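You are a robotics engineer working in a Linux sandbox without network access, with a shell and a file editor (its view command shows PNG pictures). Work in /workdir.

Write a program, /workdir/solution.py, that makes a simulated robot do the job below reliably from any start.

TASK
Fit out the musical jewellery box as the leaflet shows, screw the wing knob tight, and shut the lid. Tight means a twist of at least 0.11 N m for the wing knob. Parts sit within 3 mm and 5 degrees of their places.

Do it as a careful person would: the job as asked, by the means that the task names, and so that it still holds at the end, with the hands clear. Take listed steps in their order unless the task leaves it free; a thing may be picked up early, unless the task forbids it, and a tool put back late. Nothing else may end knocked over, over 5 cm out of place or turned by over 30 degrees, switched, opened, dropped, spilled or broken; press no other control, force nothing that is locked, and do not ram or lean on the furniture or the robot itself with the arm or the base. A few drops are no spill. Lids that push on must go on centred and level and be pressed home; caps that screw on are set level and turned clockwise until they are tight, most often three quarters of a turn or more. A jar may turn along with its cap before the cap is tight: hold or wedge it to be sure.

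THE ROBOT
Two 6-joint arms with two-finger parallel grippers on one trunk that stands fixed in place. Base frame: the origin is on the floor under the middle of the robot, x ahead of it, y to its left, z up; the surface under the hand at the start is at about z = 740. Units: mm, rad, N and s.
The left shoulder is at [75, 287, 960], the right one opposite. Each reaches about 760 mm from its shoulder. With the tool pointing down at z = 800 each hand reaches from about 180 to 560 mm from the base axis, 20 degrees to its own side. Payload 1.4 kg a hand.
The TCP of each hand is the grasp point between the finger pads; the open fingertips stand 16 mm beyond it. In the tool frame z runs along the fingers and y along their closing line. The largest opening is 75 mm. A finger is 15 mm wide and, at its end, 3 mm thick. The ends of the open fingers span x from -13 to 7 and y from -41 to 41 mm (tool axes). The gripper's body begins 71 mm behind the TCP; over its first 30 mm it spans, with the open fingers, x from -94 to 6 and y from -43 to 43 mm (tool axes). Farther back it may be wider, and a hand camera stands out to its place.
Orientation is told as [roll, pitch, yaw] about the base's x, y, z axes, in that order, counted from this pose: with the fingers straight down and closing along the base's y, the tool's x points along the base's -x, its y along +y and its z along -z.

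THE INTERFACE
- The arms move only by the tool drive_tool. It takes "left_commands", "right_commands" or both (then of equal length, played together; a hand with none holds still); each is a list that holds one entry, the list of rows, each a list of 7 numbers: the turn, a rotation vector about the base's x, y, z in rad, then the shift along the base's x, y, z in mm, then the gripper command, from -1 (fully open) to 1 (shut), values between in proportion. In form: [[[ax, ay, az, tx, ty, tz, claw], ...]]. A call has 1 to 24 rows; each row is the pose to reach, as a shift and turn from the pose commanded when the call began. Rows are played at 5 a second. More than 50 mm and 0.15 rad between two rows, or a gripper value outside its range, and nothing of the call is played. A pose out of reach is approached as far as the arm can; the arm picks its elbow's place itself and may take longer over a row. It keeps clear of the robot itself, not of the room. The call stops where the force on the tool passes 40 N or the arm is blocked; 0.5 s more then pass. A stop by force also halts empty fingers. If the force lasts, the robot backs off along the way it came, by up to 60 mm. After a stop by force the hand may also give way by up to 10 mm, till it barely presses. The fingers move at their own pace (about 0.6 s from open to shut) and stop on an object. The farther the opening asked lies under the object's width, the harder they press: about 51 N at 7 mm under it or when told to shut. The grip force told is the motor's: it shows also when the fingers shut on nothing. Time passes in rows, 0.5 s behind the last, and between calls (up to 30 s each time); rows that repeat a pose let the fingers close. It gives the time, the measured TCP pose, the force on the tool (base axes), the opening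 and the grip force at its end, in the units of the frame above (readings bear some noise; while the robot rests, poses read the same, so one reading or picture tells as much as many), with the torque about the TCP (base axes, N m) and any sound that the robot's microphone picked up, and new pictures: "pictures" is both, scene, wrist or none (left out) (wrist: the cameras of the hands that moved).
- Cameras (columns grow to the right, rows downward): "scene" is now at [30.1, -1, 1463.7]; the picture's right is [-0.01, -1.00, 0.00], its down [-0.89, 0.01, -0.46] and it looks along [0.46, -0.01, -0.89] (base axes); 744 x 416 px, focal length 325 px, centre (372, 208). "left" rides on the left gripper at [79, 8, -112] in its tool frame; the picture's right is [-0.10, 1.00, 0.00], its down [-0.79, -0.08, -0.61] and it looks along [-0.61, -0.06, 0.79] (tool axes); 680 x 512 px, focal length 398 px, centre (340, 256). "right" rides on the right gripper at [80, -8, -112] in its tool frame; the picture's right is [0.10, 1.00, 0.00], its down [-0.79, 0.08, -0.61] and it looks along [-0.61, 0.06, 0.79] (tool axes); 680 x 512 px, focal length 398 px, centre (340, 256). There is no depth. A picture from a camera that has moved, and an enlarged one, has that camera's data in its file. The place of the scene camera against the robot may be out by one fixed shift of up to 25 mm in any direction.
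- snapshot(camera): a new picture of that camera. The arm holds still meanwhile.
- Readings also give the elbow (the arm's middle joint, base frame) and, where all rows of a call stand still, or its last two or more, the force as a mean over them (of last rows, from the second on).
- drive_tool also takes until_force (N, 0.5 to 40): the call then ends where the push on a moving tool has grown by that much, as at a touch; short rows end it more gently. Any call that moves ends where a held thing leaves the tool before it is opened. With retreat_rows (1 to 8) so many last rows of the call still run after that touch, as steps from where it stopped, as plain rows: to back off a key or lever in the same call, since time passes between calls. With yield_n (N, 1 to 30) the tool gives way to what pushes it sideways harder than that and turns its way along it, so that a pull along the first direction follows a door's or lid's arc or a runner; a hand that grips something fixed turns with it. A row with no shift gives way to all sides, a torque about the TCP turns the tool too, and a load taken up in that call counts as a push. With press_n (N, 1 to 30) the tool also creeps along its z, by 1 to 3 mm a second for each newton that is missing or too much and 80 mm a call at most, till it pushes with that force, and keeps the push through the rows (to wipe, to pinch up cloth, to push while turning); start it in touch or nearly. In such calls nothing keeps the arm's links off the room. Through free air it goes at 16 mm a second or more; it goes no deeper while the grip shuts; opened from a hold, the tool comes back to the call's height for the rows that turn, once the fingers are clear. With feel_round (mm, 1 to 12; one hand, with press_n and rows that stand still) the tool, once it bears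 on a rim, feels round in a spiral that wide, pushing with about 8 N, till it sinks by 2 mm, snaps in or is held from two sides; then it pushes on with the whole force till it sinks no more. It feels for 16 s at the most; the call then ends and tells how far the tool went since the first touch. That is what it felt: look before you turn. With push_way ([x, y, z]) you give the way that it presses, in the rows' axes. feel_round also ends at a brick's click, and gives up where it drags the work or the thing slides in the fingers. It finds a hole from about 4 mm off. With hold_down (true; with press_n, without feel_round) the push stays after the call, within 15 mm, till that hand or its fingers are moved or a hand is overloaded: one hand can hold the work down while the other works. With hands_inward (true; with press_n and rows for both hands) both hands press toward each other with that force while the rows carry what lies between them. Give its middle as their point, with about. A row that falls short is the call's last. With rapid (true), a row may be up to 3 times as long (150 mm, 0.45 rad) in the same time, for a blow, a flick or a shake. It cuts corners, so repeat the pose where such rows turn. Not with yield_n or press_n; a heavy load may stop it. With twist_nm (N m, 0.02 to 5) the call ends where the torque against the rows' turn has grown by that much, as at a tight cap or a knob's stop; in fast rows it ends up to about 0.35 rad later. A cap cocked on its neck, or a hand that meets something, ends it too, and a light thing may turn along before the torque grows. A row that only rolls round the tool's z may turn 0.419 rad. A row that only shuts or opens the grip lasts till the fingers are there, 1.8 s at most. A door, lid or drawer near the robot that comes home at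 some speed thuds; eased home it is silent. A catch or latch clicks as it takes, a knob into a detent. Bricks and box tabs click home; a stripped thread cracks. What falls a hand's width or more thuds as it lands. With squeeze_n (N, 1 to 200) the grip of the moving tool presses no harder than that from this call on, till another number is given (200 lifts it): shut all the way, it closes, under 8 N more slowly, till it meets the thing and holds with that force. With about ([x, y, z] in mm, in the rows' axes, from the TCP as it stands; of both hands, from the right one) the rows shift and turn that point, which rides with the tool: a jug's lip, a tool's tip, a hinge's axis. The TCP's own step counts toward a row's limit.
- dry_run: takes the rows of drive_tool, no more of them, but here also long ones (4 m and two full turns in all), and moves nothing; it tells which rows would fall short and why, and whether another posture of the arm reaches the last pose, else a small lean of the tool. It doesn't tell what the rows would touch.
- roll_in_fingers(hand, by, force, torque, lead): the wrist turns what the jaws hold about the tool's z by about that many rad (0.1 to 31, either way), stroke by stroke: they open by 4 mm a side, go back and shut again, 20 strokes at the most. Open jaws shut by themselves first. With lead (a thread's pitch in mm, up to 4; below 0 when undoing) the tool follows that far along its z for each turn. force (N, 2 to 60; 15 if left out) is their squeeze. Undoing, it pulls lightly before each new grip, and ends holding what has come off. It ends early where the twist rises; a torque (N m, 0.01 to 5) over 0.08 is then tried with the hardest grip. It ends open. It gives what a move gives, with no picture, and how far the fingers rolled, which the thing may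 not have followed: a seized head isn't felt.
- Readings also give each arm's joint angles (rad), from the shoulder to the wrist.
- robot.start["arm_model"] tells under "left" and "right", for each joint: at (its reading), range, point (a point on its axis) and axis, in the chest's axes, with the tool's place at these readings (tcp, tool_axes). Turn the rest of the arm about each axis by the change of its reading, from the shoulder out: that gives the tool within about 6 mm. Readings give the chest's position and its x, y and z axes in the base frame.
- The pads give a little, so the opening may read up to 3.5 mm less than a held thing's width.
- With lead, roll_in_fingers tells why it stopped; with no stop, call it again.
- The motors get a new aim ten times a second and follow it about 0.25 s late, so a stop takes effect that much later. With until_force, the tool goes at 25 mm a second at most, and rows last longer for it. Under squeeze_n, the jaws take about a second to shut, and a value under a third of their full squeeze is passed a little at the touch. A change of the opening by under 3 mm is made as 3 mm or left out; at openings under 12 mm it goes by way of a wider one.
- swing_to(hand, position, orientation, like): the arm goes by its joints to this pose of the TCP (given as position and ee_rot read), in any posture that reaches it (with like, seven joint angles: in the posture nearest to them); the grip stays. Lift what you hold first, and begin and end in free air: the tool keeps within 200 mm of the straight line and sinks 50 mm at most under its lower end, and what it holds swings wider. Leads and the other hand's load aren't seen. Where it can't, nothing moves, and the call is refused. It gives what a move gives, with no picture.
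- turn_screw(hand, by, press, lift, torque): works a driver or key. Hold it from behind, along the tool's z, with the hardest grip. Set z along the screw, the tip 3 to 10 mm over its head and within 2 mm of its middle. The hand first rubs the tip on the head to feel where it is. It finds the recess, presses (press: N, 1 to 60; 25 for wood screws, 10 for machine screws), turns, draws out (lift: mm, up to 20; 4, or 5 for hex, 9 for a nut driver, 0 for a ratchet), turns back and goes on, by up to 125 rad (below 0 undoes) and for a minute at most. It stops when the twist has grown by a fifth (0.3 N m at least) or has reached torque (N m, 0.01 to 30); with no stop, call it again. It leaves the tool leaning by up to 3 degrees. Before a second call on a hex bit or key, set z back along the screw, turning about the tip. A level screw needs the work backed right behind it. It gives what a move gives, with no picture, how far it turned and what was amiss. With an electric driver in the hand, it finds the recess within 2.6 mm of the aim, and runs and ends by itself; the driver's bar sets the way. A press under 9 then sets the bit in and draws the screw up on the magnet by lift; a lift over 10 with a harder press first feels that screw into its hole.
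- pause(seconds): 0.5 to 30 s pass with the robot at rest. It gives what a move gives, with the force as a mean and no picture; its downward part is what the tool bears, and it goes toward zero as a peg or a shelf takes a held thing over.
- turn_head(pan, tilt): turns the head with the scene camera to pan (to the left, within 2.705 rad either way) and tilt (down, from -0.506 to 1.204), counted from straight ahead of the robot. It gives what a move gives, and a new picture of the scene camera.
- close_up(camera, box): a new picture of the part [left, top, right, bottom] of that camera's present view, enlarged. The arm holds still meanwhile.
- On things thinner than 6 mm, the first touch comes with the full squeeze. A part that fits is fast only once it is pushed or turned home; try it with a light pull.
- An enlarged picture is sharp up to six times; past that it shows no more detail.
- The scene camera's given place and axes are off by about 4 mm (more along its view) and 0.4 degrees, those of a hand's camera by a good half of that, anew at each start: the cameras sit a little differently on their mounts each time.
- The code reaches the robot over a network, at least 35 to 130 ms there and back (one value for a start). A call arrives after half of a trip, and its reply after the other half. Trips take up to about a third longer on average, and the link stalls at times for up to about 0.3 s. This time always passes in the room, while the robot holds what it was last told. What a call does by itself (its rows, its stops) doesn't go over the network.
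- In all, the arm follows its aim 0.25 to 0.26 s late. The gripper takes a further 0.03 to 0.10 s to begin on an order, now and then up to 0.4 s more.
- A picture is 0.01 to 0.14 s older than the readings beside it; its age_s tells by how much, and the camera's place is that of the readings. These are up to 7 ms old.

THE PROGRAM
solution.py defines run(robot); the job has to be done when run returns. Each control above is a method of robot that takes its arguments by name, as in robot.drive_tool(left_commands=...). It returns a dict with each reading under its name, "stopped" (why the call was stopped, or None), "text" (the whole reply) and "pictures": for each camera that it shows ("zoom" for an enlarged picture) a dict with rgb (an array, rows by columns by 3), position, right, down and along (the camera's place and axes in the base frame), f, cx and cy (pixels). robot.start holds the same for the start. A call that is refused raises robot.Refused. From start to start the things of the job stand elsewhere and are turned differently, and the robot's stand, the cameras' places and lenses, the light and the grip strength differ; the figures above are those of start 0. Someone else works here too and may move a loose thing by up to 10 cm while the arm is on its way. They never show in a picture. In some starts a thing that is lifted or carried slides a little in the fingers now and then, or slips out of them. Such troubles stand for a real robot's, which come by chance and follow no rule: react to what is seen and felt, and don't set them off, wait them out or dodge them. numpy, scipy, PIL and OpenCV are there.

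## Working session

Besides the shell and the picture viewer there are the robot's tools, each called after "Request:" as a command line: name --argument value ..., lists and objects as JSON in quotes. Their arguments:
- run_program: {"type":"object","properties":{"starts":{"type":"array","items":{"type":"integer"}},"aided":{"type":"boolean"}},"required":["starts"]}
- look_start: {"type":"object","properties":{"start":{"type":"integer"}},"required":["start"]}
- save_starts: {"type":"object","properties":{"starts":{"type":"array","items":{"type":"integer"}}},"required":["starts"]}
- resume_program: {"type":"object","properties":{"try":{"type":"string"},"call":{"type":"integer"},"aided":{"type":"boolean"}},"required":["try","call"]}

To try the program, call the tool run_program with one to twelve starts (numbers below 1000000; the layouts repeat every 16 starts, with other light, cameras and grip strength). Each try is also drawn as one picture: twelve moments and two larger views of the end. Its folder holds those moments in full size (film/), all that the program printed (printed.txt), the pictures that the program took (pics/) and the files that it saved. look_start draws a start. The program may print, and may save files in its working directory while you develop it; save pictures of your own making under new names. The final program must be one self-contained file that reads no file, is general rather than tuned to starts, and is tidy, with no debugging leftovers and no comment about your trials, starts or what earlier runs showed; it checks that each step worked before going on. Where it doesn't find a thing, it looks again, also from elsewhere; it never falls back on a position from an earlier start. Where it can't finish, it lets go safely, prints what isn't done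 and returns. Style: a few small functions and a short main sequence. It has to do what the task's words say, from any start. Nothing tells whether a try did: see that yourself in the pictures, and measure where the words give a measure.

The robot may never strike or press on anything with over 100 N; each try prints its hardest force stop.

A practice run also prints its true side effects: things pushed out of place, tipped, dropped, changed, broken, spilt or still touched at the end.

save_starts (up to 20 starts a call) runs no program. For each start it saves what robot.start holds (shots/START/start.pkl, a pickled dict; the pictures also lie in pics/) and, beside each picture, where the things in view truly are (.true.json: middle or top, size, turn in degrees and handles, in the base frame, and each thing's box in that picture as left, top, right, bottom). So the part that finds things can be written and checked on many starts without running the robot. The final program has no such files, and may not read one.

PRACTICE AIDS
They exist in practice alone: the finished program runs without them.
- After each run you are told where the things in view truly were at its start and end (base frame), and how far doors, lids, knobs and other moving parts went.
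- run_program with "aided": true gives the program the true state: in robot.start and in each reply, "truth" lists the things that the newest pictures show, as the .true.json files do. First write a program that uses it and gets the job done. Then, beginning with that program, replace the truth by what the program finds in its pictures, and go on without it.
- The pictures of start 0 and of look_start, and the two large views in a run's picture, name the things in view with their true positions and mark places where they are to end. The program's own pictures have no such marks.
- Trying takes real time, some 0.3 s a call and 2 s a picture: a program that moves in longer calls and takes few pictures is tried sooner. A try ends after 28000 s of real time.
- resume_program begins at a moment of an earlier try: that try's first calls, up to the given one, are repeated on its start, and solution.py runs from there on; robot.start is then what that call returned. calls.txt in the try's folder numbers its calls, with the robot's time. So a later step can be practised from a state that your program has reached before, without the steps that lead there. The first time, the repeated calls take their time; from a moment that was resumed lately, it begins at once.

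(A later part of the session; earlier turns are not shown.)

```bash
cd /workdir; cat src/g_find.py src/k_knob.py src/m_main.py dev/link.py
```

```text
# ---------------------------------------------------------------- finding things on the table

AREA = (130, 870, -700, 500)  # the part of the table that is searched: least and greatest x and y
SCALE = 1.25  # pixels to the mm in a plan


def plan_of(views, rise=0.0):
    """Joins views from one spot into a picture that looks straight down; unseen pixels are masked."""
    x0, x1, y0, y1 = AREA
    eye, size = views[0].eye + (0, 0, rise), (int((y1 - y0) * SCALE), int((x1 - x0) * SCALE))
    picture = dict(rgb=np.zeros((*size[::-1], 3), np.uint8), f=SCALE * (eye[2] - TABLE), position=eye,
                   cx=SCALE * (y1 - eye[1]), cy=SCALE * (x1 - eye[0]),
                   right=(0, -1, 0), down=(-1, 0, 0), along=(0, 0, -1))
    ground = View(picture).on_level(np.mgrid[:size[0], :size[1]].T, TABLE)
    seen = np.zeros(len(ground), bool)
    for view in views:
        uv = view.project(ground - (0, 0, rise)).astype(np.float32)
        new = view.shows(ground - (0, 0, rise), 0) & ~seen
        warped = cv2.remap(view.rgb, uv.reshape(*size[::-1], 2), None, cv2.INTER_CUBIC)
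        picture['rgb'].reshape(-1, 3)[new] = warped.reshape(-1, 3)[new]
        seen |= new
    plan = View(picture)
    plan.mask = seen.reshape(size[::-1])
    return plan


def hues(plan):
    """Masks of the pixels that have each colour of the kit, judged against the grey of the table around them."""
    light = plan.tone.mean(-1)
    slope = np.hypot(*np.gradient(cv2.GaussianBlur(light, (0, 0), 0.7)))
    detail = slope > max(0.02, 4.5 * np.median(slope[plan.mask]))
    plain = plan.mask & ~ndimage.maximum_filter(detail, 9) & (np.ptp(plan.tone, axis=2) < 0.3) & (light > 4.2)
    usual = np.median(plan.tone[plain], axis=0)
    plain &= abs(light - usual.mean()) < 0.35
    weight = cv2.blur(plain.astype(np.float32), (251, 251))[..., None] + 0.05
    d = plan.tone - usual - cv2.blur((plan.tone - usual) * plain[..., None], (251, 251)) / weight
    light, red, yellow = d.mean(-1), d[..., 0] - d[..., 1], d[..., 1] - d[..., 2]
    found = dict(burgundy=(red > 0.45) & (yellow < 0.1), walnut=(red > 0.25) & (light < -0.25) & (yellow < 0.7),
                 cream=(light > 0.1) & (red < 0.13) & (yellow > 0.04) & (yellow < 0.3),
                 black=(light < -0.6) & (abs(red) < 0.2) & (abs(yellow) < 0.3),
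                 brass=(yellow > np.clip(2 * red, 0.28, 0.65)) | ((light > 0.35) & (red > 0.06) & (yellow > 0.14)),
                 wood=(abs(light) < 0.6) & (red > 0.1) & (red < 0.35) & (yellow > 0.18) & (yellow < 0.6),
                 bare=plain, steel=detail & ndimage.minimum_filter((abs(red) < 0.12) & (abs(yellow) < 0.15), 9))
    return {name: mask & plan.mask for name, mask in found.items()}


def seeds(mask, width, share, count):
    """The middles of the patches, about that many mm wide, that hold at least that share of the mask."""
    size = int(width * SCALE / 3)
    dense = cv2.resize(mask.astype(np.float32), None, fx=1 / 3, fy=1 / 3, interpolation=cv2.INTER_AREA)
    dense = cv2.GaussianBlur(dense, (0, 0), size / 3)
    peaks = np.argwhere((dense == ndimage.maximum_filter(dense, size)) & (dense > 0.6 * share))
    return [3 * p[::-1] + 1 for p in sorted(peaks, key=lambda p: -dense[tuple(p)])[:count]]


def sightings(plan, colour, kind, shape, rests, doubt=2.0):
    """The poses in which the plan shows this shape, best first, each with its merit; doubt is that of the height."""
    found = []
    for rest in rests:
        corners = apply(rest, shape.corners)
        middle = (corners.min(0) + corners.max(0)) / 2
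        lying = move(*-middle[:2]) @ rest
        centred = Shape([apply(lying, s) for s in shape.solids], max(1.0, shape.radius / 25), shape.crease)
        grain = max(0.9, centred.radius / 28)
        turns = np.arange(0, 180 if kind.twofold and rest[2, 2] > 0.9 else 360, 2.2 * grain / centred.radius / DEG) * DEG
        reaches = (round(2.5 * grain + 2), round(1.5 * grain + 2), round(grain + 2), 3, 2)
        for pixel in seeds(colour, kind.patch, kind.share, int(3 + 300 / kind.patch)):
            x, y, _ = plan.on_level(pixel, TABLE + middle[2])[0]
            fits = [refine([plan], centred, T, (8, 8, doubt, 0.01, 0.01, 0.1), reaches)[:2]
                    for T in slide_onto(plan, centred, flat(x, y, 0), 0.6 * max(centred.radius, kind.patch), turns,
                                        grain, 5)]
            for T, support in sorted(fits, key=lambda fit: -fit[1])[:1]:
                shown = len(outline(plan, centred, T)[0]) / len(centred.edges(apply(inv(T), plan.eye)))
                inside = plan.silhouette(centred, T) & plan.mask
                if shown > 0.35 and colour[inside].mean() > kind.share:
                    found.append((support * shown ** 0.2, flat(*T[:2, 3], heading(T), T[2, 3]) @ lying))
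    return sorted(found, key=lambda item: -item[0])


def leaflet_behind(plan, box):
    """The pose of the leaflet's foot, which stands across the table beyond the box."""
    foot, x = Shape([LEAFLET.corners * (1, 0.3, 0.3)], step=5), apply(box, OPEN_BOX.corners)[:, 0].max()
    guesses = slide_onto(plan, foot, flat(x + 50, box[1, 3], 0), 150, np.arange(-105, -74, 2.5) * DEG, 4, 20)
    fits = [refine([plan], foot, T, (8, 8, 1, 0.003, 0.003, 0.1))[:2] for T in guesses if T[0, 3] > x - 10]
    return max(fits, key=lambda fit: fit[1], default=[flat(x + 20, box[1, 3], -np.pi / 2)])[0]


def scene_views(link):
    """Enlarged views from the head that tile the table."""
    whole = View(link.call('turn_head', pan=0, tilt=1.0)['pictures']['scene'])
    uv = whole.project(np.array([(x, y, TABLE) for x in (AREA[0] + 40, AREA[1]) for y in AREA[2:]]))
    low, high = np.maximum(uv.min(0), 0), np.minimum(uv.max(0), whole.size)
    counts = np.ceil((high - low) / (whole.size * whole.f / 1200 - 2)).astype(int)
    cell = ((high - low) / counts / whole.size).max() * whole.size + 2
    corners = product(*(np.linspace(a, b, n) for a, b, n in zip(low, high - cell, counts)))
    return [View(link.call('close_up', camera='scene', box=[*corner, *(corner + cell)])['pictures']['zoom'])
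            for corner in corners]


def head_view(link, points):
    """An enlarged view from the head that takes in these points."""
    whole = View(link.call('turn_head', pan=0, tilt=1.0)['pictures']['scene'])
    uv = whole.project(points)
    cell = min(1, ((np.ptp(uv, axis=0) + 40) / whole.size).max()) * whole.size
    corner = np.clip((uv.min(0) + uv.max(0) - cell) / 2, 0, whole.size - cell)
    return View(link.call('close_up', camera='scene', box=[*corner, *(corner + cell)])['pictures']['zoom'])


def scene_plan(views, rise):
    """The plan of the table from the head's views, raised by that much, without the robot's dark stand."""
    plan = plan_of(views, rise)
    dark = (plan.tone[:, int(150 * SCALE):int(850 * SCALE)].mean(-1) < 4.3).mean(1) > 0.8
    dark[:int((AREA[1] - 270) * SCALE)] = False
    if dark.any():
        plan.mask[dark.argmax() - 3:, :int((AREA[3] + 510) * SCALE)] = False
    return plan


def ways_to_lie(shape):
    """The poses of a shape on each face of its convex hull, but its top, that it can come to rest on."""
    hull, rests = ConvexHull(shape.corners), []
    faces, numbers = np.unique(hull.equations.round(3), axis=0, return_inverse=True)
    a, b, c = shape.corners[hull.simplices].swapaxes(0, 1)
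    areas = np.bincount(numbers, np.linalg.norm(np.cross(b - a, c - a), axis=1))
    for face in faces[(areas > 0.3 * areas.max()) & (faces[:, 2] < 0.5)]:
        rests.append(move(z=-face[3]))
        rests[-1][:3, :3] = Rotation.align_vectors([0, 0, -1], face[:3])[0].as_matrix()
    return rests


def borne(T, things):
    """Whether the cover at T is as high as it has to be there: on the pegs of the rest, or else on the table."""
    return all((abs(apply(inv(rest.pose), T[:3, 3])[:2]) < (65, 30)).all() == (T[2, 3] > TABLE + 9)
               for rest in things if rest.kind is PARTS_REST and rest.pose is not None)


def find(plan, things):
    """Gives a pose to each thing without one that the plan shows; holders come before what lies on them."""
    colours, taken = hues(plan), np.zeros(plan.mask.shape, bool)
    for thing in sorted(things, key=lambda thing: thing.pose is None):
        kind = thing.kind
        if thing.pose is None and thing.holder and thing.holder.pose is not None:
            thing.pose = thing.holder.pose @ thing.slot
        if thing.pose is None and kind is LEAFLET_KIND and things[0].pose is not None:
            thing.pose = leaflet_behind(plan, things[0].pose)
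        if thing.pose is None and not thing.holder and kind.colour:
            shape = laden(thing, things)
            rests = [*kind.rests, *(ways_to_lie(shape) if thing.fallen else [])]
            found = sightings(plan, colours[kind.colour] & ~taken, kind, shape, rests)
            thing.pose = next((T for merit, T in found if merit > kind.merit and (kind is not PLATE or borne(T, things))), None)
            for merit, T in found[:3]:
                if merit > 0.6 * kind.merit and all(norm((T - M)[:2, 3]) > 30 for M in thing.glimpses):
                    thing.glimpses += (T,)
        if thing.pose is not None and kind is not PARTS_REST:
            taken |= ndimage.maximum_filter(plan.silhouette(kind.shape, thing.pose), 5 if kind.colour == 'wood' else 11)
    return colours['bare'] | taken


def known_ground(plan, known, things):
    """Points of the table, among the things on it, with nothing unknown around them."""
    room = ndimage.distance_transform_edt(ndimage.binary_closing(known, iterations=8)) / SCALE
    points = np.array(list(product(range(260, 520, 20), range(-460, 420, 20))), float)
    hull = ConvexHull(np.vstack([apply(thing.pose, thing.kind.shape.corners)[:, :2] for thing in things])).equations
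    col, row = plan.project(np.c_[points, np.full(len(points), TABLE)]).astype(int).T
    return points[(room[row, col] > 45) & ((points @ hull[:, :2].T + hull[:, 2]).max(1) < -15)]


# ---------------------------------------------------------------- the wing knob

TIGHT = 0.2  # N m of twist beyond that of the free-running knob
ROLLS = np.linspace(0, np.pi, 13)  # the rolls in a stroke at which the twist is read
LAG = 60 * DEG  # how far the wings may trail the fingers and still be taken between them


def spanner(knob, hand, lean):
    """The pose of fingertips that stand over the knob, leaning outward, and the gap that its wings need."""
    gap = 14 + 8 * np.tan(lean)
    T = flat(*knob[:2, 3], bearing(hand, knob), knob[2, 3] + 16 + (gap / 2 - 2) * np.sin(lean))
    return T @ turn('y', -lean) @ DOWN @ move(z=3 - TIP), gap


def stroke_plan(bench, knob):
    """The hand, the lean and the first roll for the easiest half turns of the knob."""
    def cost(hand, lean, first):
        poses = [spanner(knob.pose, hand, lean)[0] @ turn('z', first + roll) for roll in ROLLS[::2]]
        room = min(leeway(hand.solve(raised(T, height))) for T in poses for height in (-5, 30))
        free = room > 0.03 and all(clearance(T, 44, bench.obstacles(hand, knob)) > 2 for T in poses)
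        return (0.1 / room) ** 2 + (lean / 0.25) ** 2 + (norm((hand.pose - knob.pose)[:3, 3]) > 150) if free else np.inf

    plan = min(product(bench.hands, np.radians(range(0, 36, 5)), np.radians((-110, -90, -70))), key=lambda plan: cost(*plan))
    if cost(*plan) == np.inf:
        raise Trouble('no hand can turn the wing knob')
    return plan


def stroke(hand, path, usual):
    """Rolls the tool along the rest of a path, reading the twist; true if that rises by enough over the usual one."""
    for (start, end), twists in zip(pairwise(path), usual):
        hand.follow(np.linspace(start, end, 3)[1:])
        twist = abs(hand.reading('torque') @ hand.read[:3, 2])
        if twist > np.median(twists or 0.12) + TIGHT:
            note('tight', len(usual), twist, twists)
            return True
        twists.append(twist)
    note('stroke', [round(float(u[-1]), 2) for u in usual if u])
    return False


def rehearse(bench, hand, tools):
    """Goes through the poses of a stroke in the air, backward; gives what the joints are off by, against the first pose."""
    paths = []
    bench.reach(hand, tools()[-1])
    for k in (-1, len(ROLLS) // 2, 0):
        hand.follow(np.linspace(hand.q, hand.solve(raised(tools()[k], 30)), 16)[1:])
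        bench.sight(hand, bench.box, 15 if k < 0 else 8)
        paths.append(np.array([hand.solve(T) for T in tools()]))
    shares = np.array([np.interp(ROLLS, ROLLS[::6], row) for row in np.eye(3)[::-1]])
    return (shares[..., None] * paths).sum(0) - paths[-1]


def tighten(bench, knob):
    """Screws the knob down by half turns, its wings loose between the fingers, till it twice refuses to go on."""
    hand, lean, first = stroke_plan(bench, knob)
    note('strokes', hand.side, lean / DEG, first / DEG)

    def tools():
        return [spanner(knob.pose, hand, lean)[0] @ turn('z', first + roll) for roll in ROLLS]

    hand.grip(44)
    mend, usual, refusals = rehearse(bench, hand, tools), [[] for _ in ROLLS], 0
    note('mend', [between(T, hand.place(hand.solve(T) + d)) for T, d in zip(tools(), mend)][6], [between(T, hand.place(hand.solve(T) + d)) for T, d in zip(tools(), mend)][12])
    for _ in range(30):
        found, support = bench.inspect(hand, knob)
        if support < 0.35:
            knob.holder, knob.pose, knob.fallen = None, None, True
            raise Trouble('the wing knob is not on its stud')
        height = np.clip(knob.slot[2, 3] + 0.3 * (found - knob.pose)[2, 3] - 0.3, 34, 39)
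        knob.slot = flat(*knob.slot[:2, 3], heading(inv(bench.box.pose) @ found), height)
        knob.pose = bench.box.pose @ knob.slot
        if refusals == 2:
            hand.rise(30)
            return
        wings = inv(tools()[0]) @ found
        start = np.searchsorted(ROLLS, (np.arctan2(wings[1, 0], wings[0, 0]) + LAG) % np.pi - LAG)
        path = [hand.solve(T) for T in tools()] + mend
        hand.follow([*np.linspace(hand.q, path[0], 4)[1:], *path[1:start + 1]])
        hand.grip(spanner(knob.pose, hand, lean)[1])
        refusals = refusals + 1 if stroke(hand, path[start:], usual[start:]) else 0
        hand.slacken()
        hand.grip(44)
        note('start', int(start)); spy(bench, hand, 'yaw')
        hand.follow(path[np.argmin(np.linalg.norm(path - hand.q, axis=1))::-1])
    raise Trouble('the wing knob does not get tight')


def screw_on(bench, kind, seat):
    tighten(bench, fit(bench, kind, seat))


# ---------------------------------------------------------------- recovering from trouble

TRIES = 6


def back_off(hand):
    """Draws the tool away from its work, stepping aside where the way is barred; empty fingers open a little first."""
    if hand.pose[0, 3] < 200 and abs(hand.pose[1, 3]) > 480:
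        return
    if not hand.load and hand.gap < 60:
        hand.grip(hand.gap + 12)
    for aside in (None, move(z=25), move(0, -25 * SIDE[hand.side], 8), move(-25, 0, 8), move(25, 0, 8)):
        try:
            if aside is not None:
                hand.glide(aside @ hand.pose, 6)
            T = hand.pose
            back = 45 * (not hand.load and (T[2, 3] > TABLE + LIFT or tilt(T) > 45 * DEG))
            hand.rise(np.clip(TABLE + 120 - (T @ move(z=-back))[2, 3], 0, LIFT), back)
            break
        except Trouble as trouble:
            print(trouble)
    hand.resync()


def lose(hand):
    """Takes note that the load lies, in some way, under the hand."""
    hand.load.pose, hand.load.fallen, hand.load.glimpses = None, True, (hand.pose,)


def put_aside(bench, hand):
    """Sets the load on the table, upright if it can be, else however it sits in the fingers."""
    thing, ways = hand.load, []
    corners = np.vstack([apply(hand.held, thing.kind.shape.corners), gripper(round(hand.gap)).corners])
    for (x, y), yaw, (extra, tool) in product(bench.spots(thing, 8), np.radians(range(0, 360, 30)),
                                              ((0, inv(hand.held)), (30, turn('y', -0.2) @ DOWN))):
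        T = flat(x, y, yaw) @ tool
        T = move(*(x, y) - (T @ hand.held)[:2, 3], TABLE + 1 - apply(T, corners)[:, 2].min()) @ T
        ways.append((extra + effort(hand, T) + 100 * (clearance(T, 75, bench.obstacles(hand)) < 3), T))
    if not ways:
        raise Trouble(f'there is no room for the {thing.kind.name}')
    T = min(ways, key=lambda way: way[0])[1]
    bench.reach(hand, T)
    hand.glide(raised(T, 10))
    hand.glide(raised(T, -2), 3)
    lose(hand)
    let_go(hand, min(hand.width + 20, 75))


def recover(bench, keep, last=False):
    """Frees the hands; a load stays in the fingers only if it is to be kept and is seen to sit well."""
    for hand in sorted(bench.hands, key=lambda hand: bool(hand.load)):
        if hand.load and hand.load.holder is bench.box:
            hand.load = None
            bench.place(bench.box, bench.box.pose)
        if hand.load and hand.gap < 0.5 * hand.width:
            lose(hand)
            hand.load = None
        back_off(hand)
    if bench.box.pose is None:
        bench.survey()
    for hand in bench.hands:
        if hand.load:
            try:
                hand.check_load(hand.look())
            except Trouble:
                keep = False
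            if not keep and (hand.load.kind.stands or last):
                put_aside(bench, hand)


def attempt(bench, step):
    """Carries out a step, and after trouble tries again; true once it is done."""
    trouble = None
    for count in range(TRIES):
        try:
            if trouble:
                recover(bench, keep=count % 3 > 0)
            if bench.box.pose is None or trouble and bench.missing():
                bench.survey()
            step(bench)
            return True
        except Exception as error:
            trouble = error
            print(trouble)
            note('TROUBLE', trouble if isinstance(trouble, Trouble) else __import__('traceback').format_exc())
            tell(bench, None)
    return False


def stand_clear(bench):
    recover(bench, keep=False, last=True)
    bench.park(*bench.hands)


# ---------------------------------------------------------------- the main sequence

def steps():
    for kind, seat in SEATS:
        verb, step = ('screw on', screw_on) if kind.twist else ('fit', fit)
        yield f'{verb} the {kind.name}', partial(step, kind=kind, seat=seat)
    yield 'shut the lid', shut
    yield 'put the box back', push_back


def run(robot):
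    bench, todo = Bench(robot), list(steps())
    while todo and attempt(bench, todo[0][1]):
        todo.pop(0)
    attempt(bench, stand_clear)
    print('not done: ' + ', '.join(name for name, _ in todo) if todo else 'done')


import pickle, time, sys
np.set_printoptions(suppress=True,linewidth=200,precision=2)
LOG=[]; TAG=[None]; NOTES=open('notes.txt','w'); STATE=[None]; TRUTH={}
def dd(d): return np.r_[d[:3],d[3:]/DEG].round(1)
def note(*a):
    f=lambda x: ' '.join('%.1f'%v for v in dd(x)).join('[]') if isinstance(x,np.ndarray) and x.shape==(6,) else '%.2f'%x if isinstance(x,float) else str(x)
    print('%d %.0fs'%(len(LOG),STATE[0]['time'] if STATE[0] else 0),*map(f,a),file=NOTES,flush=True)
_call=Link.call
def _logged(s,name,**kw):
    try: r=_call(s,name,**kw)
    except Trouble as t: note('REFUSED',t); raise
    STATE[0]=s.state
    if r.get('sound'): note('SOUND',r['sound'])
    if r.get('stopped'): note('STOPPED',r['stopped'])
    LOG.append(dict(name=name,kw=kw,r={k:v for k,v in r.items() if k!='pictures'})); return r
Link.call=_logged
FITS=[]
_locate=locate
def locate(view,shape,T,spread,reach,*a,**k):
    out=_locate(view,shape,T,spread,reach,*a,**k)
    img=view.rgb.copy(); img[~view.mask]=img[~view.mask]//2+60
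    _,_,uv,nm=outline(view,shape,out[0])
    if len(uv):
        off,w=match_edges(view,uv,nm,2)
        for p,o,ww in zip(uv,off,w): cv2.circle(img,tuple(np.round(p*16).astype(int).tolist()),14,(0,255,0) if ww>0.2 and abs(o)<1 else (255,0,255),-1,cv2.LINE_AA,4)
    cv2.imwrite('fit%03d_%d.jpg'%(len(LOG),len(FITS)),img[...,::-1])
    FITS.append(dict(n=len(LOG),rgb=cv2.imencode('.png',view.rgb)[1],f=view.f,centre=view.centre,pose=view.pose,mask=np.packbits(view.mask),solids=shape.solids,T=T,spread=spread,reach=reach,out=out,blockers=[(b.solids,M,m) for b,M,m in view.blockers]))
    return out
def save(): pickle.dump(LOG,open('log.pkl','wb')); pickle.dump(FITS,open('fits.pkl','wb'))
def truth(r,name):
    t=r.get('truth',[]); t=t['things'] if isinstance(t,dict) else t
    return [x for x in t if x['name']==name]

SKIP=(); CK={}; BASE=[0]
def checkpoint(b,tag):
    CK[tag]=dict(n=len(LOG)+BASE[0],rise=b.rise,ground=b.ground,things=[dict(pose=t.pose,slot=t.slot,fallen=t.fallen,lookout=t.lookout and (t.lookout[0].side,t.lookout[1]),holder=t.holder and b.things.index(t.holder)) for t in b.things],
        hands=[{**{k:v for k,v in vars(h).items() if k not in('link','load','form')},'load':h.load and b.things.index(h.load)} for h in b.hands])
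    note('CHECKPOINT',tag,CK[tag]['n']); pickle.dump(CK,open('ck.pkl','wb'))
def restore(robot,blob):
    import base64,zlib
    cks=pickle.loads(zlib.decompress(base64.b64decode(blob))); b=Bench.__new__(Bench); b.link=Link(robot); b.things=kit(); b.box=b.things[0]; c=cks
    b.rise,b.ground,BASE[0]=c['rise'],c['ground'],c['n']; b.hands=[]; b.home=None
    for t,d in zip(b.things,c['things']): vars(t).update(d); t.holder=None if d['holder'] is None else b.things[d['holder']]
    for d in c['hands']:
        h=Hand.__new__(Hand); h.jolt=np.array([JOLT,JOLT]); d.pop('form',0); vars(h).update(d); h.link=b.link; h.load=None if d['load'] is None else b.things[d['load']]; b.hands.append(h)
    for t in b.things: t.lookout=t.lookout and (b.hands[t.lookout[0]=='right'],t.lookout[1])
    return b
NM={'box':'jewellery box','rack':'divider rack','rest':'parts rest','movement':'music movement','cover':'movement cover','pillow':'watch pillow'}
def tell(b,thing):
    if 'truth' not in b.link.robot.start: return
    hand=min(b.hands,key=lambda h:abs(h.pose[1,3]))
    r=b.link.call('snapshot',camera=hand.side); bx=truth(r,'jewellery box')
    if thing is None:
        note('TRUTH lid',[t.get('now') for t in truth(r,'jewellery box glass lid')],[(t['centre'],t['yaw']) for t in bx]); return
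    for t in truth(r,NM.get(thing.kind.name,thing.kind.name)):
        if bx:
            B=flat(*bx[0]['centre'][:2],bx[0]['yaw']*DEG); p=apply(inv(B),t['centre'])
            if norm(p[:2]-thing.slot[:2,3])<15: note('TRUTH',t['name'],p.round(1),round((t['yaw']-bx[0]['yaw']+45)%90-45),{k:v for k,v in t.items() if k not in('name','size','box','centre','yaw')})
def run(robot,first=0,last=99):
    b=restore(robot,BLOB) if 'BLOB' in globals() else Bench(robot); todo=list(enumerate(steps()))[FIRST if 'BLOB' in globals() else first:last]; todo=[t for t in todo if t[0] not in SKIP]
    try:
        while todo:
            checkpoint(b,str(todo[0][0])); note('STEP',todo[0][1][0])
            if not attempt(b,todo[0][1][1]): break
            todo.pop(0); save()
        attempt(b,stand_clear); print('left:',[t[1][0] for t in todo])
    finally: save()
def spy(b,hand,tag):
    if 'truth' not in b.link.robot.start: return
    r=b.link.call('snapshot',camera=hand.side); bx=truth(r,'jewellery box')
    if bx:
        B=inv(flat(*bx[0]['centre'][:2],bx[0]['yaw']*DEG))
        note('SPY',tag,[(n[-5:],apply(B,t['centre']).round(1)[:2].tolist(),t['yaw'],t.get('foot_top_z')) for n in('wing knob',) for t in truth(r,n)])
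```

```bash
cd /workdir; cat src/a_geom.py src/b_shape.py src/d_models.py src/e_arm.py
```

```text
from dataclasses import dataclass, replace
from functools import cache, partial
from itertools import islice, pairwise, product, takewhile

import cv2
import numpy as np
from scipy import ndimage
from scipy.spatial import ConvexHull
from scipy.spatial.distance import cdist
from scipy.spatial.transform import Rotation

TABLE = 740.0
DEG = np.pi / 180
BOTH = (1, -1)


# ---------------------------------------------------------------- poses

def move(x=0.0, y=0.0, z=0.0):
    T = np.eye(4)
    T[:3, 3] = x, y, z
    return T


def turn(axis, angle):
    i, j = {'x': (1, 2), 'y': (2, 0), 'z': (0, 1)}[axis]
    T = np.eye(4)
    T[i, i] = T[j, j] = np.cos(angle)
    T[j, i], T[i, j] = np.sin(angle), -np.sin(angle)
    return T


def inv(T):
    M = np.eye(4)
    M[:3, :3], M[:3, 3] = T[:3, :3].T, -T[:3, :3].T @ T[:3, 3]
    return M


def apply(T, points):
    return np.asarray(points, float) @ T[:3, :3].T + T[:3, 3]


def nudge(T, d):
    """T shifted by d[:3] and turned about its own origin by d[3:], both in the outer axes."""
    M = T.copy()
    M[:3, :3] = Rotation.from_rotvec(d[3:]).as_matrix() @ T[:3, :3]
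    M[:3, 3] += d[:3]
    return M


def between(A, B):
    """The nudge that takes A to B."""
    return np.r_[B[:3, 3] - A[:3, 3], Rotation.from_matrix(B[:3, :3] @ A[:3, :3].T).as_rotvec()]


def raised(T, height):
    return move(z=height) @ T


def heading(T):
    return np.arctan2(T[1, 0], T[0, 0])


def flat(x, y, yaw, z=TABLE):
    return move(x, y, z) @ turn('z', yaw)


def norm(v):
    return float(np.linalg.norm(v))


DOWN = turn('y', np.pi)


# ---------------------------------------------------------------- shapes

def block(x0, x1, y0, y1, z0, z1):
    return np.array([(x, y, z) for x in (x0, x1) for y in (y0, y1) for z in (z0, z1)], float)


def lathe(profile, x=0.0, y=0.0, sides=24):
    """An upright round body from (radius, height) pairs."""
    a = np.arange(sides) * 2 * np.pi / sides
    return np.array([(x + r * np.cos(t), y + r * np.sin(t), z) for r, z in profile for t in a])


def slab(length, width, radius, profile, sides=4):
    """A body with a rounded oblong plan from (inset, height) pairs."""
    points = []
    for k, (sx, sy) in enumerate(((1, 1), (-1, 1), (-1, -1), (1, -1))):
        for a in (k + np.linspace(0, 1, sides + 1)) * np.pi / 2:
            points += [(sx * (length / 2 - radius) + (radius - inset) * np.cos(a),
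                        sy * (width / 2 - radius) + (radius - inset) * np.sin(a), z) for inset, z in profile]
    return np.array(points)


def disc(radius, x, y, z, sides=16):
    """A hole or a dot, of which only the rim matters."""
    return lathe([(radius, z), (radius, z + 0.05)], x, y, sides)


def plank(corners, thickness=5.1):
    return np.array([(x, y, z) for x, z in corners for y in (-thickness / 2, thickness / 2)])


def rounding(radius, z, way):
    """The (inset, height) pairs of a rounded top (way 1) or bottom (way -1)."""
    return [(radius * (1 - np.cos(a)), z - way * radius * (1 - np.sin(a))) for a in np.linspace(0, np.pi / 2, 4)]


class Shape:
    """A union of convex solids, with points spread along their edges."""

    def __init__(self, solids, step=2.0, crease=35):
        self.solids, self.step, self.crease, self.planes, rows = solids, step, crease, [], []
        self.corners = np.vstack(solids)
        self.radius = np.hypot(*self.corners[:, :2].T).max()
        first = 0
        for corners in solids:
            hull = ConvexHull(corners)
            self.planes.append(np.unique(hull.equations.round(5), axis=0))
            for i, others in enumerate(hull.neighbors):
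                for k, j in enumerate(others):
                    n1, n2 = hull.equations[i, :3], hull.equations[j, :3]
                    if i < j and n1 @ n2 < 0.99999:
                        a, b = np.delete(hull.simplices[i], k)
                        n = max(1, round(norm(corners[b] - corners[a]) / step))
                        rows += [(first + a, first + b, (m + 0.5) / n, *n1, *n2) for m in range(n)]
            first += len(corners)
        rows = np.array(rows)
        self.ends, self.share = rows[:, :2].astype(int), rows[:, 2:3]
        a, b = self.corners[self.ends[:, 0]], self.corners[self.ends[:, 1]]
        self.points = a + (b - a) * self.share
        self.along = (b - a) / np.linalg.norm(b - a, axis=1, keepdims=True)
        self.n1, self.n2 = rows[:, 3:6], rows[:, 6:9]
        self.sharp = (self.n1 * self.n2).sum(1) < np.cos(crease * DEG)
        touching = sum(((self.points @ p[:, :3].T + p[:, 3]).max(1) < 0.02).astype(int) for p in self.planes)
        self.free = touching < 2

    def hides(self, eye, points, margin=-0.05):
        """Which points lie behind or in the shape, grown by margin, as seen from eye."""
        hidden = np.zeros(len(points), bool)
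        for p in self.planes:
            at_eye = p[:, :3] @ eye + p[:, 3] - margin
            at_point = points @ p[:, :3].T + p[:, 3] - margin
            cross = at_eye / (at_eye - at_point + 1e-12)
            enter = np.where((at_eye > 0) & (at_point <= 0), cross, 0).max(1)
            leave = np.where((at_eye <= 0) & (at_point > 0), cross, 1).min(1)
            hidden |= (enter < leave) & ~((at_eye > 0) & (at_point > 0)).any(1)
        return hidden

    def distance(self, points):
        """About how far the nearest of the points lies outside the shape."""
        outside = np.maximum(self.corners.min(0) - points, points - self.corners.max(0)).max(1)
        near = points[outside < 12]
        if not len(near):
            return outside.min()
        return min(12, *((near @ p[:, :3].T + p[:, 3]).max(1).min() for p in self.planes))

    def edges(self, eye):
        """The numbers of the edge points that show from eye."""
        sight = eye - self.points
        f1, f2 = (sight * self.n1).sum(1) > 0, (sight * self.n2).sum(1) > 0
        found = np.flatnonzero(self.free & ((f1 != f2) | (self.sharp & f1)))
        return found[~self.hides(eye, self.points[found])]


@cache
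def squashed(shape, axis, ratio):
    return Shape([solid * np.where(np.arange(3) == axis, max(ratio, 0.5), 1) for solid in shape.solids], shape.step, shape.crease)


def joined(*placed, step=3.0):
    return Shape([apply(T, solid) for shape, T in placed for solid in shape.solids], step)


# ---------------------------------------------------------------- the gripper and the kit

TIP = 15.7
FINGER = ((TIP, -5.9, 6.2, 2.68), (-14.1, -27.6, 8.5, 6.1), (-51.3, -51.3, 8.5, 21.5), (-69, -64, 8.5, 21.6))
RAIL = block(-94, 4, -58, 58, -80, -66)
LENS = Shape([lathe([(35, -165), (55, -135), (55, -95), (35, -65)], 80, 0, 8)], 15)  # the room that the robot keeps round a camera


def fingers(gap, sections=FINGER):
    """Both fingers in the tool frame, from their sections: z, least x, greatest x and thickness."""
    rings = [[(x, gap / 2 + y, z) for x, y in ((a, 0), (b, 0), (b, thick), (a, 0.8 * thick))]
             for z, a, b, thick in sections]
    return [np.array(p + q) * (1, side, 1) for side in (1, -1) for p, q in zip(rings, rings[1:])]


@cache
def gripper(gap):
    """The fingers, and with some room to spare the rail, the wrist and the camera."""
    return Shape(fingers(gap) + [block(-96, 11, -gap / 2 - 26, gap / 2 + 26, -80, -66), block(-98, 10, -58, 58, -108, -76),
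                                 lathe([(42, -108), (62, -140), (62, -240)], -44, 0, 10),
                                 block(0, 108, -25, 25, -142, -106)], step=8)


HINGE = move(0, 67.45, 34)
BOX = Shape([block(-105, 105, -60, 60, 0, 6)]
            + [block(-112, 112, 60 * s, 67 * s, 0, 34) for s in BOTH]
            + [block(105 * s, 112 * s, -60, 60, 0, 34) for s in BOTH]
            + [block(a, b, 57 * s, 60 * s, 6, 31) for s in BOTH for a, b in ((-102, -38.2), (-31.8, 31.8), (38.2, 102))]
            + [block(102 * s, 105 * s, 3.2 * t, 60 * t, 6, 31) for s in BOTH for t in BOTH]
            + [lathe([(2.3, 6), (2.3, 13.3), (1.5, 17.3)], 21 * s, 37.5, 12) for s in BOTH]
            + [lathe([(1.8, 71.3 * s - 10), (1.8, 71.3 * s + 10)], 35, 67, 12)[:, ::-1] for s in BOTH], step=3)
LID = Shape([block(-112, 112, a, b, 0, 33) for a, b in ((-134.45, -127.55), (-7.3, -0.45))]
            + [block(105 * s, 112 * s, -127.55, -7.3, 0, 33) for s in BOTH]
            + [block(-105, 105, a, b, 29.6, 33) for a, b in ((-127.55, -117.6), (-17.5, -7.3))]
            + [block(95.2 * s, 105 * s, -117.6, -17.5, 29.6, 33) for s in BOTH], step=4)


def lid_at(angle):
    return HINGE @ turn('x', -angle)


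@cache
def with_lid(angle):
    return joined((BOX, move()), (LID, lid_at(angle)))


OPEN_BOX = with_lid(np.pi)
CONTENTS = Shape([block(-104, 104, -59, 59, 0, 37.5), block(-14, 14, 24, 51, 37.5, 60)], 10)
LONG_DIVIDER = Shape([plank([(-102.8, 0), (102.8, 0), (104.6, 1.8), (104.6, 12.5), (-104.6, 12.5), (-104.6, 1.8)]),
                      plank([(31.9, 12.5), (31.9, 23.5), (30.7, 26), (-30.7, 26), (-31.9, 23.5), (-31.9, 12.5)])]
                     + [plank([(38.1, 12.5), (104.6, 12.5), (104.6, 26), (39.3, 26), (38.1, 23.5)]) * (s, 1, 1)
                        for s in BOTH], step=1.5)
SHORT_DIVIDER = Shape([plank([(-59.5, 13.3), (59.5, 13.3), (59.5, 26), (-59.5, 26)])]
                      + [plank([(3, 0), (57.7, 0), (59.5, 1.8), (59.5, 13.3), (3, 13.3)]) * (s, 1, 1) for s in BOTH],
                      step=1.5)
RACK = Shape([block(-45, 45, -62.5, 62.5, 0, 8)]
             + [block(-45, 45, y + 3.1 * s, y + 9.1 * s, 8, 15) for y in (-45, 0, 45) for s in BOTH], step=3)
MOVEMENT = Shape([slab(56, 44, 2, [(0, 0), (0, 4)], 2), lathe([(13, 4), (13, 22), (12, 23)], 0, 8),
                  lathe([(2.55, 23), (2.55, 34), (1.7, 35)], 0, 8, 12),
                  lathe([(5.55, -16.7), (5.55, 16.7)], 11.7, -14.4, 16)[:, ::-1]]
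                 + [disc(3, 21 * s, 8, 4) for s in BOTH]
                 + [block(18.9 * s, 23.1 * s, -20, -9, 4, 22.9) for s in BOTH], step=1.5)
COVER = Shape([slab(62, 52.4, 2.2, [(0, 0), (0, 4.8)], 2), disc(3.4, 0, 8, 4.8)], step=1.5)
KNOB = Shape([lathe([(6, 0), (6, 12), (5, 13)]), disc(2.85, 0, 0, -0.05, 12), block(-8.5, 8.5, -2, 2, 13.1, 22)]
             + [lathe([(7.5, -2.03), (7.5, 2.03)], 8.5 * s, 18.5)[:, [0, 2, 1]] for s in BOTH], step=1)
ROLL = Shape([slab(20.7, 53, 2, [(0, 0), (0, 17.6)], 2), slab(20.7, 53.3, 9.5, [(0, 17.6)] + rounding(6, 31.5, 1), 3)],
             step=1.5, crease=170)
PILLOW = Shape([slab(62, 49, 8.8, rounding(6.1, 0, -1) + rounding(5.8, 34, 1), 3)], step=2)
PAD = Shape([slab(62, 51.8, 1, [(0, 0), (0, 29.2)], 2)]
            + [disc(1.95, 14.2 * i, 13.2 * j, 29.6, 8) for i in (-1.5, -0.5, 0.5, 1.5) for j in (-1, 0, 1)], step=2)
REST = Shape([slab(130, 60, 1.5, [(0, 0), (0, 5)], 1)], step=3)
LEAFLET = Shape([np.array([(x, y + k, z) for x in (-210, 210) for y, z in ((0, 0), (130, 265)) for k in (0, 4)], float)],
                step=5)
STAND = Shape([block(-200, 167, -430, 430, 805, 875)] + [lathe([(65, 875), (65, 1020)], 60, 300 * s, 12) for s in BOTH],
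              step=15)


# ---------------------------------------------------------------- the arms

SIDE = {'left': -1, 'right': 1}
LOW = np.array([-2.58, -1.53, 0.42, -1.535, 0.035, -2.059])
HIGH = np.array([3.01, 2.05, 3.05, 1.535, 3.106, 2.059])
STRETCHED = np.cos(LOW[2] - np.arctan2(60, 245))  # the cosine of the elbow's least bend
SLACK = np.array([0.0065, 0.018, 0.019, 0.015, 0.013, 0.014])  # rad by which friction holds a joint back
JOLT = np.array([0.003, 0.038, 0.022, 0.022, 0.016, 0.016])  # rad that a short jerk needs to stir a joint
YIELD = np.array([0.12, 0.6, 0.55, 0.55, 0.35, 0.45])  # the share of the rest of the jerk that the joint then moves
STIFFNESS = np.array([80e3, 80e3, 80e3, 10e3, 10e3, 10e3])  # N mm to the rad
WRIST_TO_TCP = move(44, 0, 166.25)


def links(side, q):
    """The frames of the elbow, the forearm's end, the wrist and the tool."""
    s = SIDE[side]
    elbow = move(60, -300 * s, 960) @ turn('z', s * q[0]) @ move(20) @ turn('y', q[1]) @ move(z=264) @ turn('y', q[2])
    forearm = elbow @ move(-60, 0, 245)
    wrist = forearm @ turn('y', q[3]) @ move(z=74) @ turn('x', s * (q[4] - np.pi / 2)) @ turn('z', s * q[5])
    return elbow, forearm, wrist, wrist @ WRIST_TO_TCP


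def forward(side, q):
    return links(side, q)[-1]


def wrist_angles(side, swing, T):
    """The pitch of the whole arm and the last two joint angles that give the tool the orientation of T."""
    s, B = SIDE[side], turn('z', -swing) @ T
    return (np.arctan2(B[0, 2], B[2, 2]) % (2 * np.pi), np.pi / 2 - s * np.arcsin(np.clip(B[1, 2], -1, 1)),
            s * np.arctan2(B[1, 0], B[1, 1]))


def joints(side, T):
    """The joint angles for a tool pose; out of reach, the elbow comes out below its range."""
    s, forearm = SIDE[side], np.hypot(60, 245)
    wrist = (T @ inv(WRIST_TO_TCP))[:3, 3] - (60, -300 * s, 960)
    swing = np.arctan2(wrist[1], wrist[0])
    pitch, lean, roll = wrist_angles(side, swing, T)
    out, up = np.hypot(*wrist[:2]) - 20 - 74 * np.sin(pitch), wrist[2] - 74 * np.cos(pitch)
    c = (out ** 2 + up ** 2 - 264 ** 2 - forearm ** 2) / (2 * 264 * forearm)
    bend = np.arccos(np.clip(c, -1, STRETCHED))
    shoulder = np.arctan2(out, up) - np.arctan2(forearm * np.sin(bend), 264 + forearm * np.cos(bend))
    elbow = bend + np.arctan2(60, 245)
    return np.array([s * swing, shoulder, elbow - 3 * max(c - STRETCHED, 0), pitch - shoulder - elbow, lean, roll])


def leeway(q):
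    """How far the joints are from their limits; a stretched arm and a wrist that is bent square count as at theirs."""
    return float(min((q - LOW).min(), (HIGH - q).min(), (q[2] - 0.55) / 2, (1.45 - abs(q[4] - np.pi / 2)) / 2))


def levers(side, q, point=move()):
    """For each joint, the shift and turn that it gives a point of the tool."""
    return np.array([between(forward(side, q) @ point, forward(side, q + d) @ point) for d in 1e-5 * np.eye(6)]) / 1e-5


def strain(side, q, force):
    """By how much the joints have to be aimed past q for the tool to push with this force."""
    return levers(side, q)[:, :3] @ force / STIFFNESS
```

```bash
cd /workdir; cat src/c_fit.py; cat /tmp/k.py; cat dev/ckb.py dev/tt.py dev/fake.py; ls runs | tail -20
```

```text
# ---------------------------------------------------------------- fitting shapes to pictures

class View:
    """A picture and the pose of its camera."""

    def __init__(self, picture):
        self.rgb, self.f = picture['rgb'], picture['f']
        self.centre = np.array([picture['cx'], picture['cy']]) - 0.5
        self.size = np.array(self.rgb.shape[1::-1])
        self.pose = move(*picture['position'])
        self.pose[:3, :3] = Rotation.from_matrix(np.c_[picture['right'], picture['down'], picture['along']]).as_matrix()
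        self.tone = cv2.GaussianBlur(np.log(self.rgb.astype(np.float32) + 20), (0, 0), 0.7)
        self.blockers, self.mask = [], np.ones(self.rgb.shape[:2], bool)

    @property
    def eye(self):
        return self.pose[:3, 3]

    def project(self, points):
        p = apply(inv(self.pose), points)
        return self.centre + self.f * p[..., :2] / np.maximum(p[..., 2:], 1)

    def on_level(self, pixels, z):
        rays = np.c_[(np.reshape(pixels, (-1, 2)) - self.centre) / self.f, np.ones(np.size(pixels) // 2)]
        rays = rays @ self.pose[:3, :3].T
        return self.eye + rays * (z - self.eye[2]) / rays[:, 2:]

    def shows(self, points, border=4):
        uv = self.project(points)
        seen = ((uv > border) & (uv < self.size - 1 - border)).all(1) & ((points - self.eye) @ self.pose[:3, 2] > 20)
        seen[seen] = self.mask[tuple(uv[seen].astype(int).T[::-1])]
        for shape, T, margin in self.blockers:
            seen[seen] = ~shape.hides(apply(inv(T), self.eye), apply(inv(T), points[seen]), margin)
        return seen

    def silhouette(self, shape, T):
        covered = np.zeros(self.mask.shape, np.uint8)
        for solid in shape.solids:
            cv2.fillConvexPoly(covered, cv2.convexHull(self.project(apply(T, solid)).astype(np.int32)), 1)
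        return covered > 0

    def sample(self, uv):
        uv = uv.astype(np.float32)
        return cv2.remap(self.tone, uv[..., 0], uv[..., 1], cv2.INTER_LINEAR, borderMode=cv2.BORDER_REPLICATE)


def contrast(step):
    """How much two neighbouring tones differ; a change of hue counts more than one of brightness."""
    grey = step.mean(-1, keepdims=True)
    return np.sqrt(grey[..., 0] ** 2 + 3 * ((step - grey) ** 2).sum(-1))


def outline(view, shape, T):
    """The edge points of a posed shape that the view shows: numbers, places, pixels and outward unit normals."""
    index = shape.edges(apply(inv(T), view.eye))
    index = index[view.shows(apply(T, shape.points[index]))]
    points = apply(T, shape.points[index])
    uv = view.project(points)
    tangent, outward = (view.project(points + 0.1 * way[index] @ T[:3, :3].T) - uv for way in (shape.along, shape.n1 + shape.n2))
    normal = tangent[:, ::-1] * (1, -1) / (np.linalg.norm(tangent, axis=1, keepdims=True) + 1e-9)
    return index, points, uv, np.copysign(1, (normal * outward).sum(1, keepdims=True)) * normal


def rarity(normal):
    """Weights, of mean one, that give the few edges in an odd direction their say."""
    sector = np.round(np.arctan2(normal[:, 1], normal[:, 0]) * 8 / np.pi).astype(int) % 8
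    counts = np.bincount(sector, minlength=8)
    weight = (counts + np.roll(counts, 1) + np.roll(counts, -1) + 0.03 * len(normal))[sector] ** -0.7
    return sector, weight / weight.mean()


def edge_profiles(view, uv, normal, reach):
    """Edge strength, from 0 to 1, at whole pixels along each normal."""
    offsets = np.arange(-reach - 2, reach + 3)
    line = uv[:, None] + offsets[:, None] * normal[:, None]
    side = (normal[:, ::-1] * (1, -1))[:, None]
    tones = [view.sample(line + k * side) for k in (-1.5, 0, 1.5)]
    mean = sum(tones) / 3
    across = contrast(mean[:, 2:] - mean[:, :-2]) / 2
    along = contrast(tones[2] - tones[0])[:, 1:-1] / 3
    strength = np.maximum(across - 0.8 * along - 0.006, 0)
    return strength / (strength + 0.03), across


def match_edges(view, uv, normal, reach):
    """For each point, the offset along its normal to the likeliest edge, and how sure that edge is."""
    strength, across = edge_profiles(view, uv, normal, reach)
    peak = (across[:, 1:-1] >= across[:, 2:]) & (across[:, 1:-1] > across[:, :-2])
    offsets = np.arange(-reach, reach + 1)
    merit = peak * strength[:, 1:-1] * np.exp(-0.5 * (offsets / (0.7 * reach)) ** 2)
    best, rows = merit.argmax(1), np.arange(len(uv))
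    a, b, c = (across[rows, best + k] for k in range(3))
    fine = np.clip(0.5 * (a - c) / (a - 2 * b + c - 1e-9), -0.5, 0.5)
    return offsets[best] + fine, (peak * strength[:, 1:-1])[rows, best]


def refine(views, shape, T, spread, reaches=(10, 6, 4, 3, 2), prior=None):
    """Draws a posed shape onto the edges in the views.

    spread is the prior's doubt in mm and rad and, where a seventh is given, the pixels by which blur may swell the outline.
    Gives the pose, the share of its outline that is borne out, and the pose's information matrix."""
    prior = T if prior is None else prior
    belief = np.diag(1 / np.r_[spread, 1e-4][:7] ** 2)
    support, information = 0.0, belief
    for reach in reaches:
        rows, offsets, sure = [], [], []
        for view in views:
            _, points, uv, normal = outline(view, shape, T)
            if len(uv):
                offset, weight = match_edges(view, uv, normal, reach)
                local = apply(inv(view.pose), points)
                slope = np.c_[normal, -(normal * local[:, :2]).sum(1) / local[:, 2]] * view.f / local[:, 2:]
                slope = slope @ view.pose[:3, :3].T
                rows.append(np.c_[slope, np.cross(points - T[:3, 3], slope), np.ones(len(uv))])
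                offsets.append(offset)
                sure.append(weight * rarity(normal)[1])
        if sum(map(len, rows)) < 10:
            return T, 0.0, belief[:6, :6]
        rows, offsets, sure = np.vstack(rows), np.concatenate(offsets), np.concatenate(sure)
        d, back = np.zeros(7), np.r_[between(T, prior), 0]
        for scale in reach * np.array([0.7, 0.45, 0.3, 0.22]):
            weight = sure / (1 + ((offsets - rows @ d) / scale) ** 2) ** 2 / max(1.0, 2 * scale) ** 2
            information = belief + rows.T @ (rows * weight[:, None])
            d = np.linalg.solve(information, rows.T @ (weight * offsets) + belief @ back)
        support = float(np.mean(sure * np.exp(-0.5 * (offsets - rows @ d) ** 2)))
        T = nudge(T, d[:6])
    return T, support, information[:6, :6]


def slide_onto(view, shape, T, reach, turns=(0.0,), grain=1.2, keep=3):
    """The best few poses among those that are T slid across the view and turned about the vertical."""
    poses = [nudge(T, np.array([0, 0, 0, 0, 0, angle])) for angle in turns]
    drawn = [(M, *outline(view, shape, M)[1:]) for M in poses]
    drawn = [item for item in drawn if len(item[1]) > 10]
    if not drawn:
        return []
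    scale = view.f / np.mean([apply(inv(view.pose), points)[:, 2].mean() for _, points, _, _ in drawn])
    cell = max(1.0, grain * scale)
    n = int(np.ceil(reach * scale / cell))
    spanned = np.vstack([uv for _, _, uv, _ in drawn])
    corner = spanned.min(0) - (n + 2) * cell
    grid = corner + cell * np.moveaxis(np.indices((np.ptp(spanned, axis=0) / cell).astype(int) + 2 * n + 6), 0, -1)
    grid = grid.transpose(1, 0, 2).astype(np.float32)
    tone = cv2.remap(cv2.GaussianBlur(view.tone, (0, 0), 0.45 * cell), grid, None, cv2.INTER_LINEAR)
    seen = ndimage.minimum_filter(cv2.remap(view.mask.astype(np.uint8), grid, None, cv2.INTER_NEAREST), 5) > 0
    gy, gx = np.gradient(tone, axis=(0, 1))
    slopes = np.array([contrast(gx * np.cos(a) + gy * np.sin(a)) for a in np.arange(8) * np.pi / 8])
    maps = np.maximum(slopes - np.roll(slopes, 4, 0) - 0.006, 0)
    maps = np.where(seen, maps / (maps + 0.04), 0.2).astype(np.float32)
    windows = np.lib.stride_tricks.sliding_window_view(maps, (2 * n + 1, 2 * n + 1), (1, 2))
    found = []
    for M, _, uv, normal in drawn:
        thin = 1 + len(uv) // 300
        col, row = (np.round((uv[::thin] - corner) / cell).astype(int) - n).T
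        sector, weight = rarity(normal[::thin])
        score = np.average(windows[sector, row, col], axis=0, weights=weight)
        for r, c in np.argwhere((score == ndimage.maximum_filter(score, 5)) & (score > 0.75 * score.max())):
            found.append((score[r, c], move(*view.pose[:3, :2] @ (c - n, r - n) * cell / scale) @ M))
    return [M for _, M in sorted(found, key=lambda item: -item[0])[:keep]]


def locate(view, shape, T, spread, reach, variants=((0,) * 6,)):
    """The best fit of a shape within reach mm of T, or of T nudged by one of the variants, and its support."""
    def best(guesses):
        rough = sorted((refine([view], shape, M, spread, (9, 6, 4), T) for M in guesses), key=lambda fit: -fit[1])
        return max((refine([view], shape, M, spread, (4, 3, 2, 2), T) for M, _, _ in rough[:3]), key=lambda fit: fit[1])

    grain = max(0.8, shape.radius / 60)
    starts = [nudge(T, np.array(d)) for d in variants]
    fit = best([T] + [M for start in starts for M in slide_onto(view, shape, start, reach, grain=grain, keep=2)])
    for _ in range(3):
        rival = best(neighbours(view, shape, fit[0], fit[2])) if fit[1] else fit
        if rival[1] < fit[1] + 0.01:
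            break
        fit = rival
    return fit[:2]


def neighbours(view, shape, T, information):
    """Poses that put the outline some pixels away, since a fit may have caught on an edge next to the right one."""
    _, points, uv, normal = outline(view, shape, T)
    units = np.array([1, 1, 1, *[1 / shape.radius] * 3])
    for way in np.linalg.eigh(information * units * units[:, None])[1].T * units:
        moved = view.project(apply(nudge(T, way) @ inv(T), points)) - uv
        size = min(1 / (np.sqrt(np.mean((moved * normal).sum(1) ** 2)) + 1e-6), 0.012 * shape.radius + 0.2)
        yield from (nudge(T, pixels * size * way) for pixels in (-12, -5, 5, 12))
exec(open('/workdir/dev/ckb.py').read())
b=from_ck('046_start67',4); th=next(t for t in b.things if t.kind is PLATE); seat=SEATS[4][1]
pick,meet,put=way_for(b,th,seat); h=pick.hand
T=put.place@put.grasp; print('put',put.rise,put.gap,h.solve(T),leeway(h.solve(T)),leeway(h.solve(raised(T,LIFT))))
ob=b.obstacles(h,th)
for r in range(7): print(r,[[round(clearance(raised(T,r),g,[o]),1) for o in ob if clearance(raised(T,r),g,[o])<12] for g in (62,68.5,75)])
h.load,h.grasped,h.width=th,inv(pick.grasp),62; h.held=nudge(h.grasped,np.array([.9,-.1,-1.2,-.4*DEG,.2*DEG,.4*DEG]))
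T=put.place@inv(h.held); print(leeway(h.solve(T)),leeway(h.solve(raised(T,LIFT))))
for r in range(7): print(r,[[round(clearance(raised(T,r),g,[o]),1) for o in ob if clearance(raised(T,r),g,[o])<12] for g in (62,68.5,75)])
print([ (p.hand.side,p.rise,round(p.cost,1),round(tilt(p.place@p.grasp)/DEG)) for p in seatings(b,th,seat,[(inv(h.held),62)],-1)])
exec(open('/workdir/dev/env.py').read())
from types import SimpleNamespace as NS
def from_ck(run,tag):
    c=pickle.load(open(f'/workdir/runs/{run}/ck.pkl','rb'))[str(tag)]; L=pickle.load(open(f'/workdir/runs/{run}/log.pkl','rb'))
    b=Bench(NS(start=pickle.load(open('/workdir/shots/0/start.pkl','rb')))); b.rise,b.ground=c['rise'],c['ground']
    b.link.state=[l['r'] for l in L[:c['n']] if 'left_position' in l['r']][-1]
    for t,d in zip(b.things,c['things']): vars(t).update(d); t.holder=None if d['holder'] is None else b.things[d['holder']]
    for h,d in zip(b.hands,c['hands']): vars(h).update(d); h.load=None if d['load'] is None else b.things[d['load']]
    return b
"""python3 dev/tt.py RUN a b name... : true places (box frame) whenever they change, with the moving hand"""
import sys,pickle,numpy as np
run,a,b=sys.argv[1],int(sys.argv[2]),int(sys.argv[3]); names=sys.argv[4:]
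L=pickle.load(open(f'/workdir/runs/{run}/log.pkl','rb')); last=None; B=None
for i,l in enumerate(L[:b],1):
    r=l['r']; t=r.get('truth')
    if not t: continue
    t=t['things'] if isinstance(t,dict) else t
    for x in t:
        if x['name']=='jewellery box': B=x
    if i<a or B is None: continue
    c,s=np.cos(np.radians(B['yaw'])),np.sin(np.radians(B['yaw'])); out=[]
    for x in t:
        if any(n in x['name'] for n in names):
            d=np.array(x['centre'])-[*B['centre'][:2],740]
            if x['name']=='jewellery box': out.append(('box',x['centre'],x['yaw']))
            elif 'lid' in x['name']: out.append(('lid',x.get('now')))
            else: out.append((x['name'].split()[-1][:5],[round(c*d[0]+s*d[1]),round(-s*d[0]+c*d[1]),round(d[2])],round((x['yaw']-B['yaw']+180)%360-180),x.get('tilt')))
    key=np.array([v for o in out for v in np.ravel(o[1])],float)
    if last is None or len(key)!=len(last) or (len(key) and abs(key-last).max()>1.5):
        side='left' if 'left_commands' in l['kw'] else 'right'
        print(i,l['name'][:5],side[0],r.get(side+'_position'),r.get(side+'_finger_gap'),r.get(side+'_contact_force'),*[' '.join(map(str,o)) +';' for o in out]); last=key
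exec(open('/workdir/dev/env.py').read())
from types import SimpleNamespace as NS
def fake(s):
    b=Bench(NS(start=pickle.load(open('/workdir/shots/0/start.pkl','rb')))); poses,b.ground=pickle.load(open(f'/workdir/dev/surveyed{s}.pkl','rb'))
    for t,p in zip(b.things,poses): t.pose=p
    if s==8: b.things[-1].pose=flat(202,126,12*DEG)@WING_KNOB.rests[0]@move(z=-13)
    return b
039_start31
040_start20
041_start27
042_start36
042_start38
042_start43
042_start47
043_start43
044_start43
045_start52
045_start54
045_start59
045_start63
046_start64
046_start65
046_start67
046_start69
046_start72
046_start77
tmp
```

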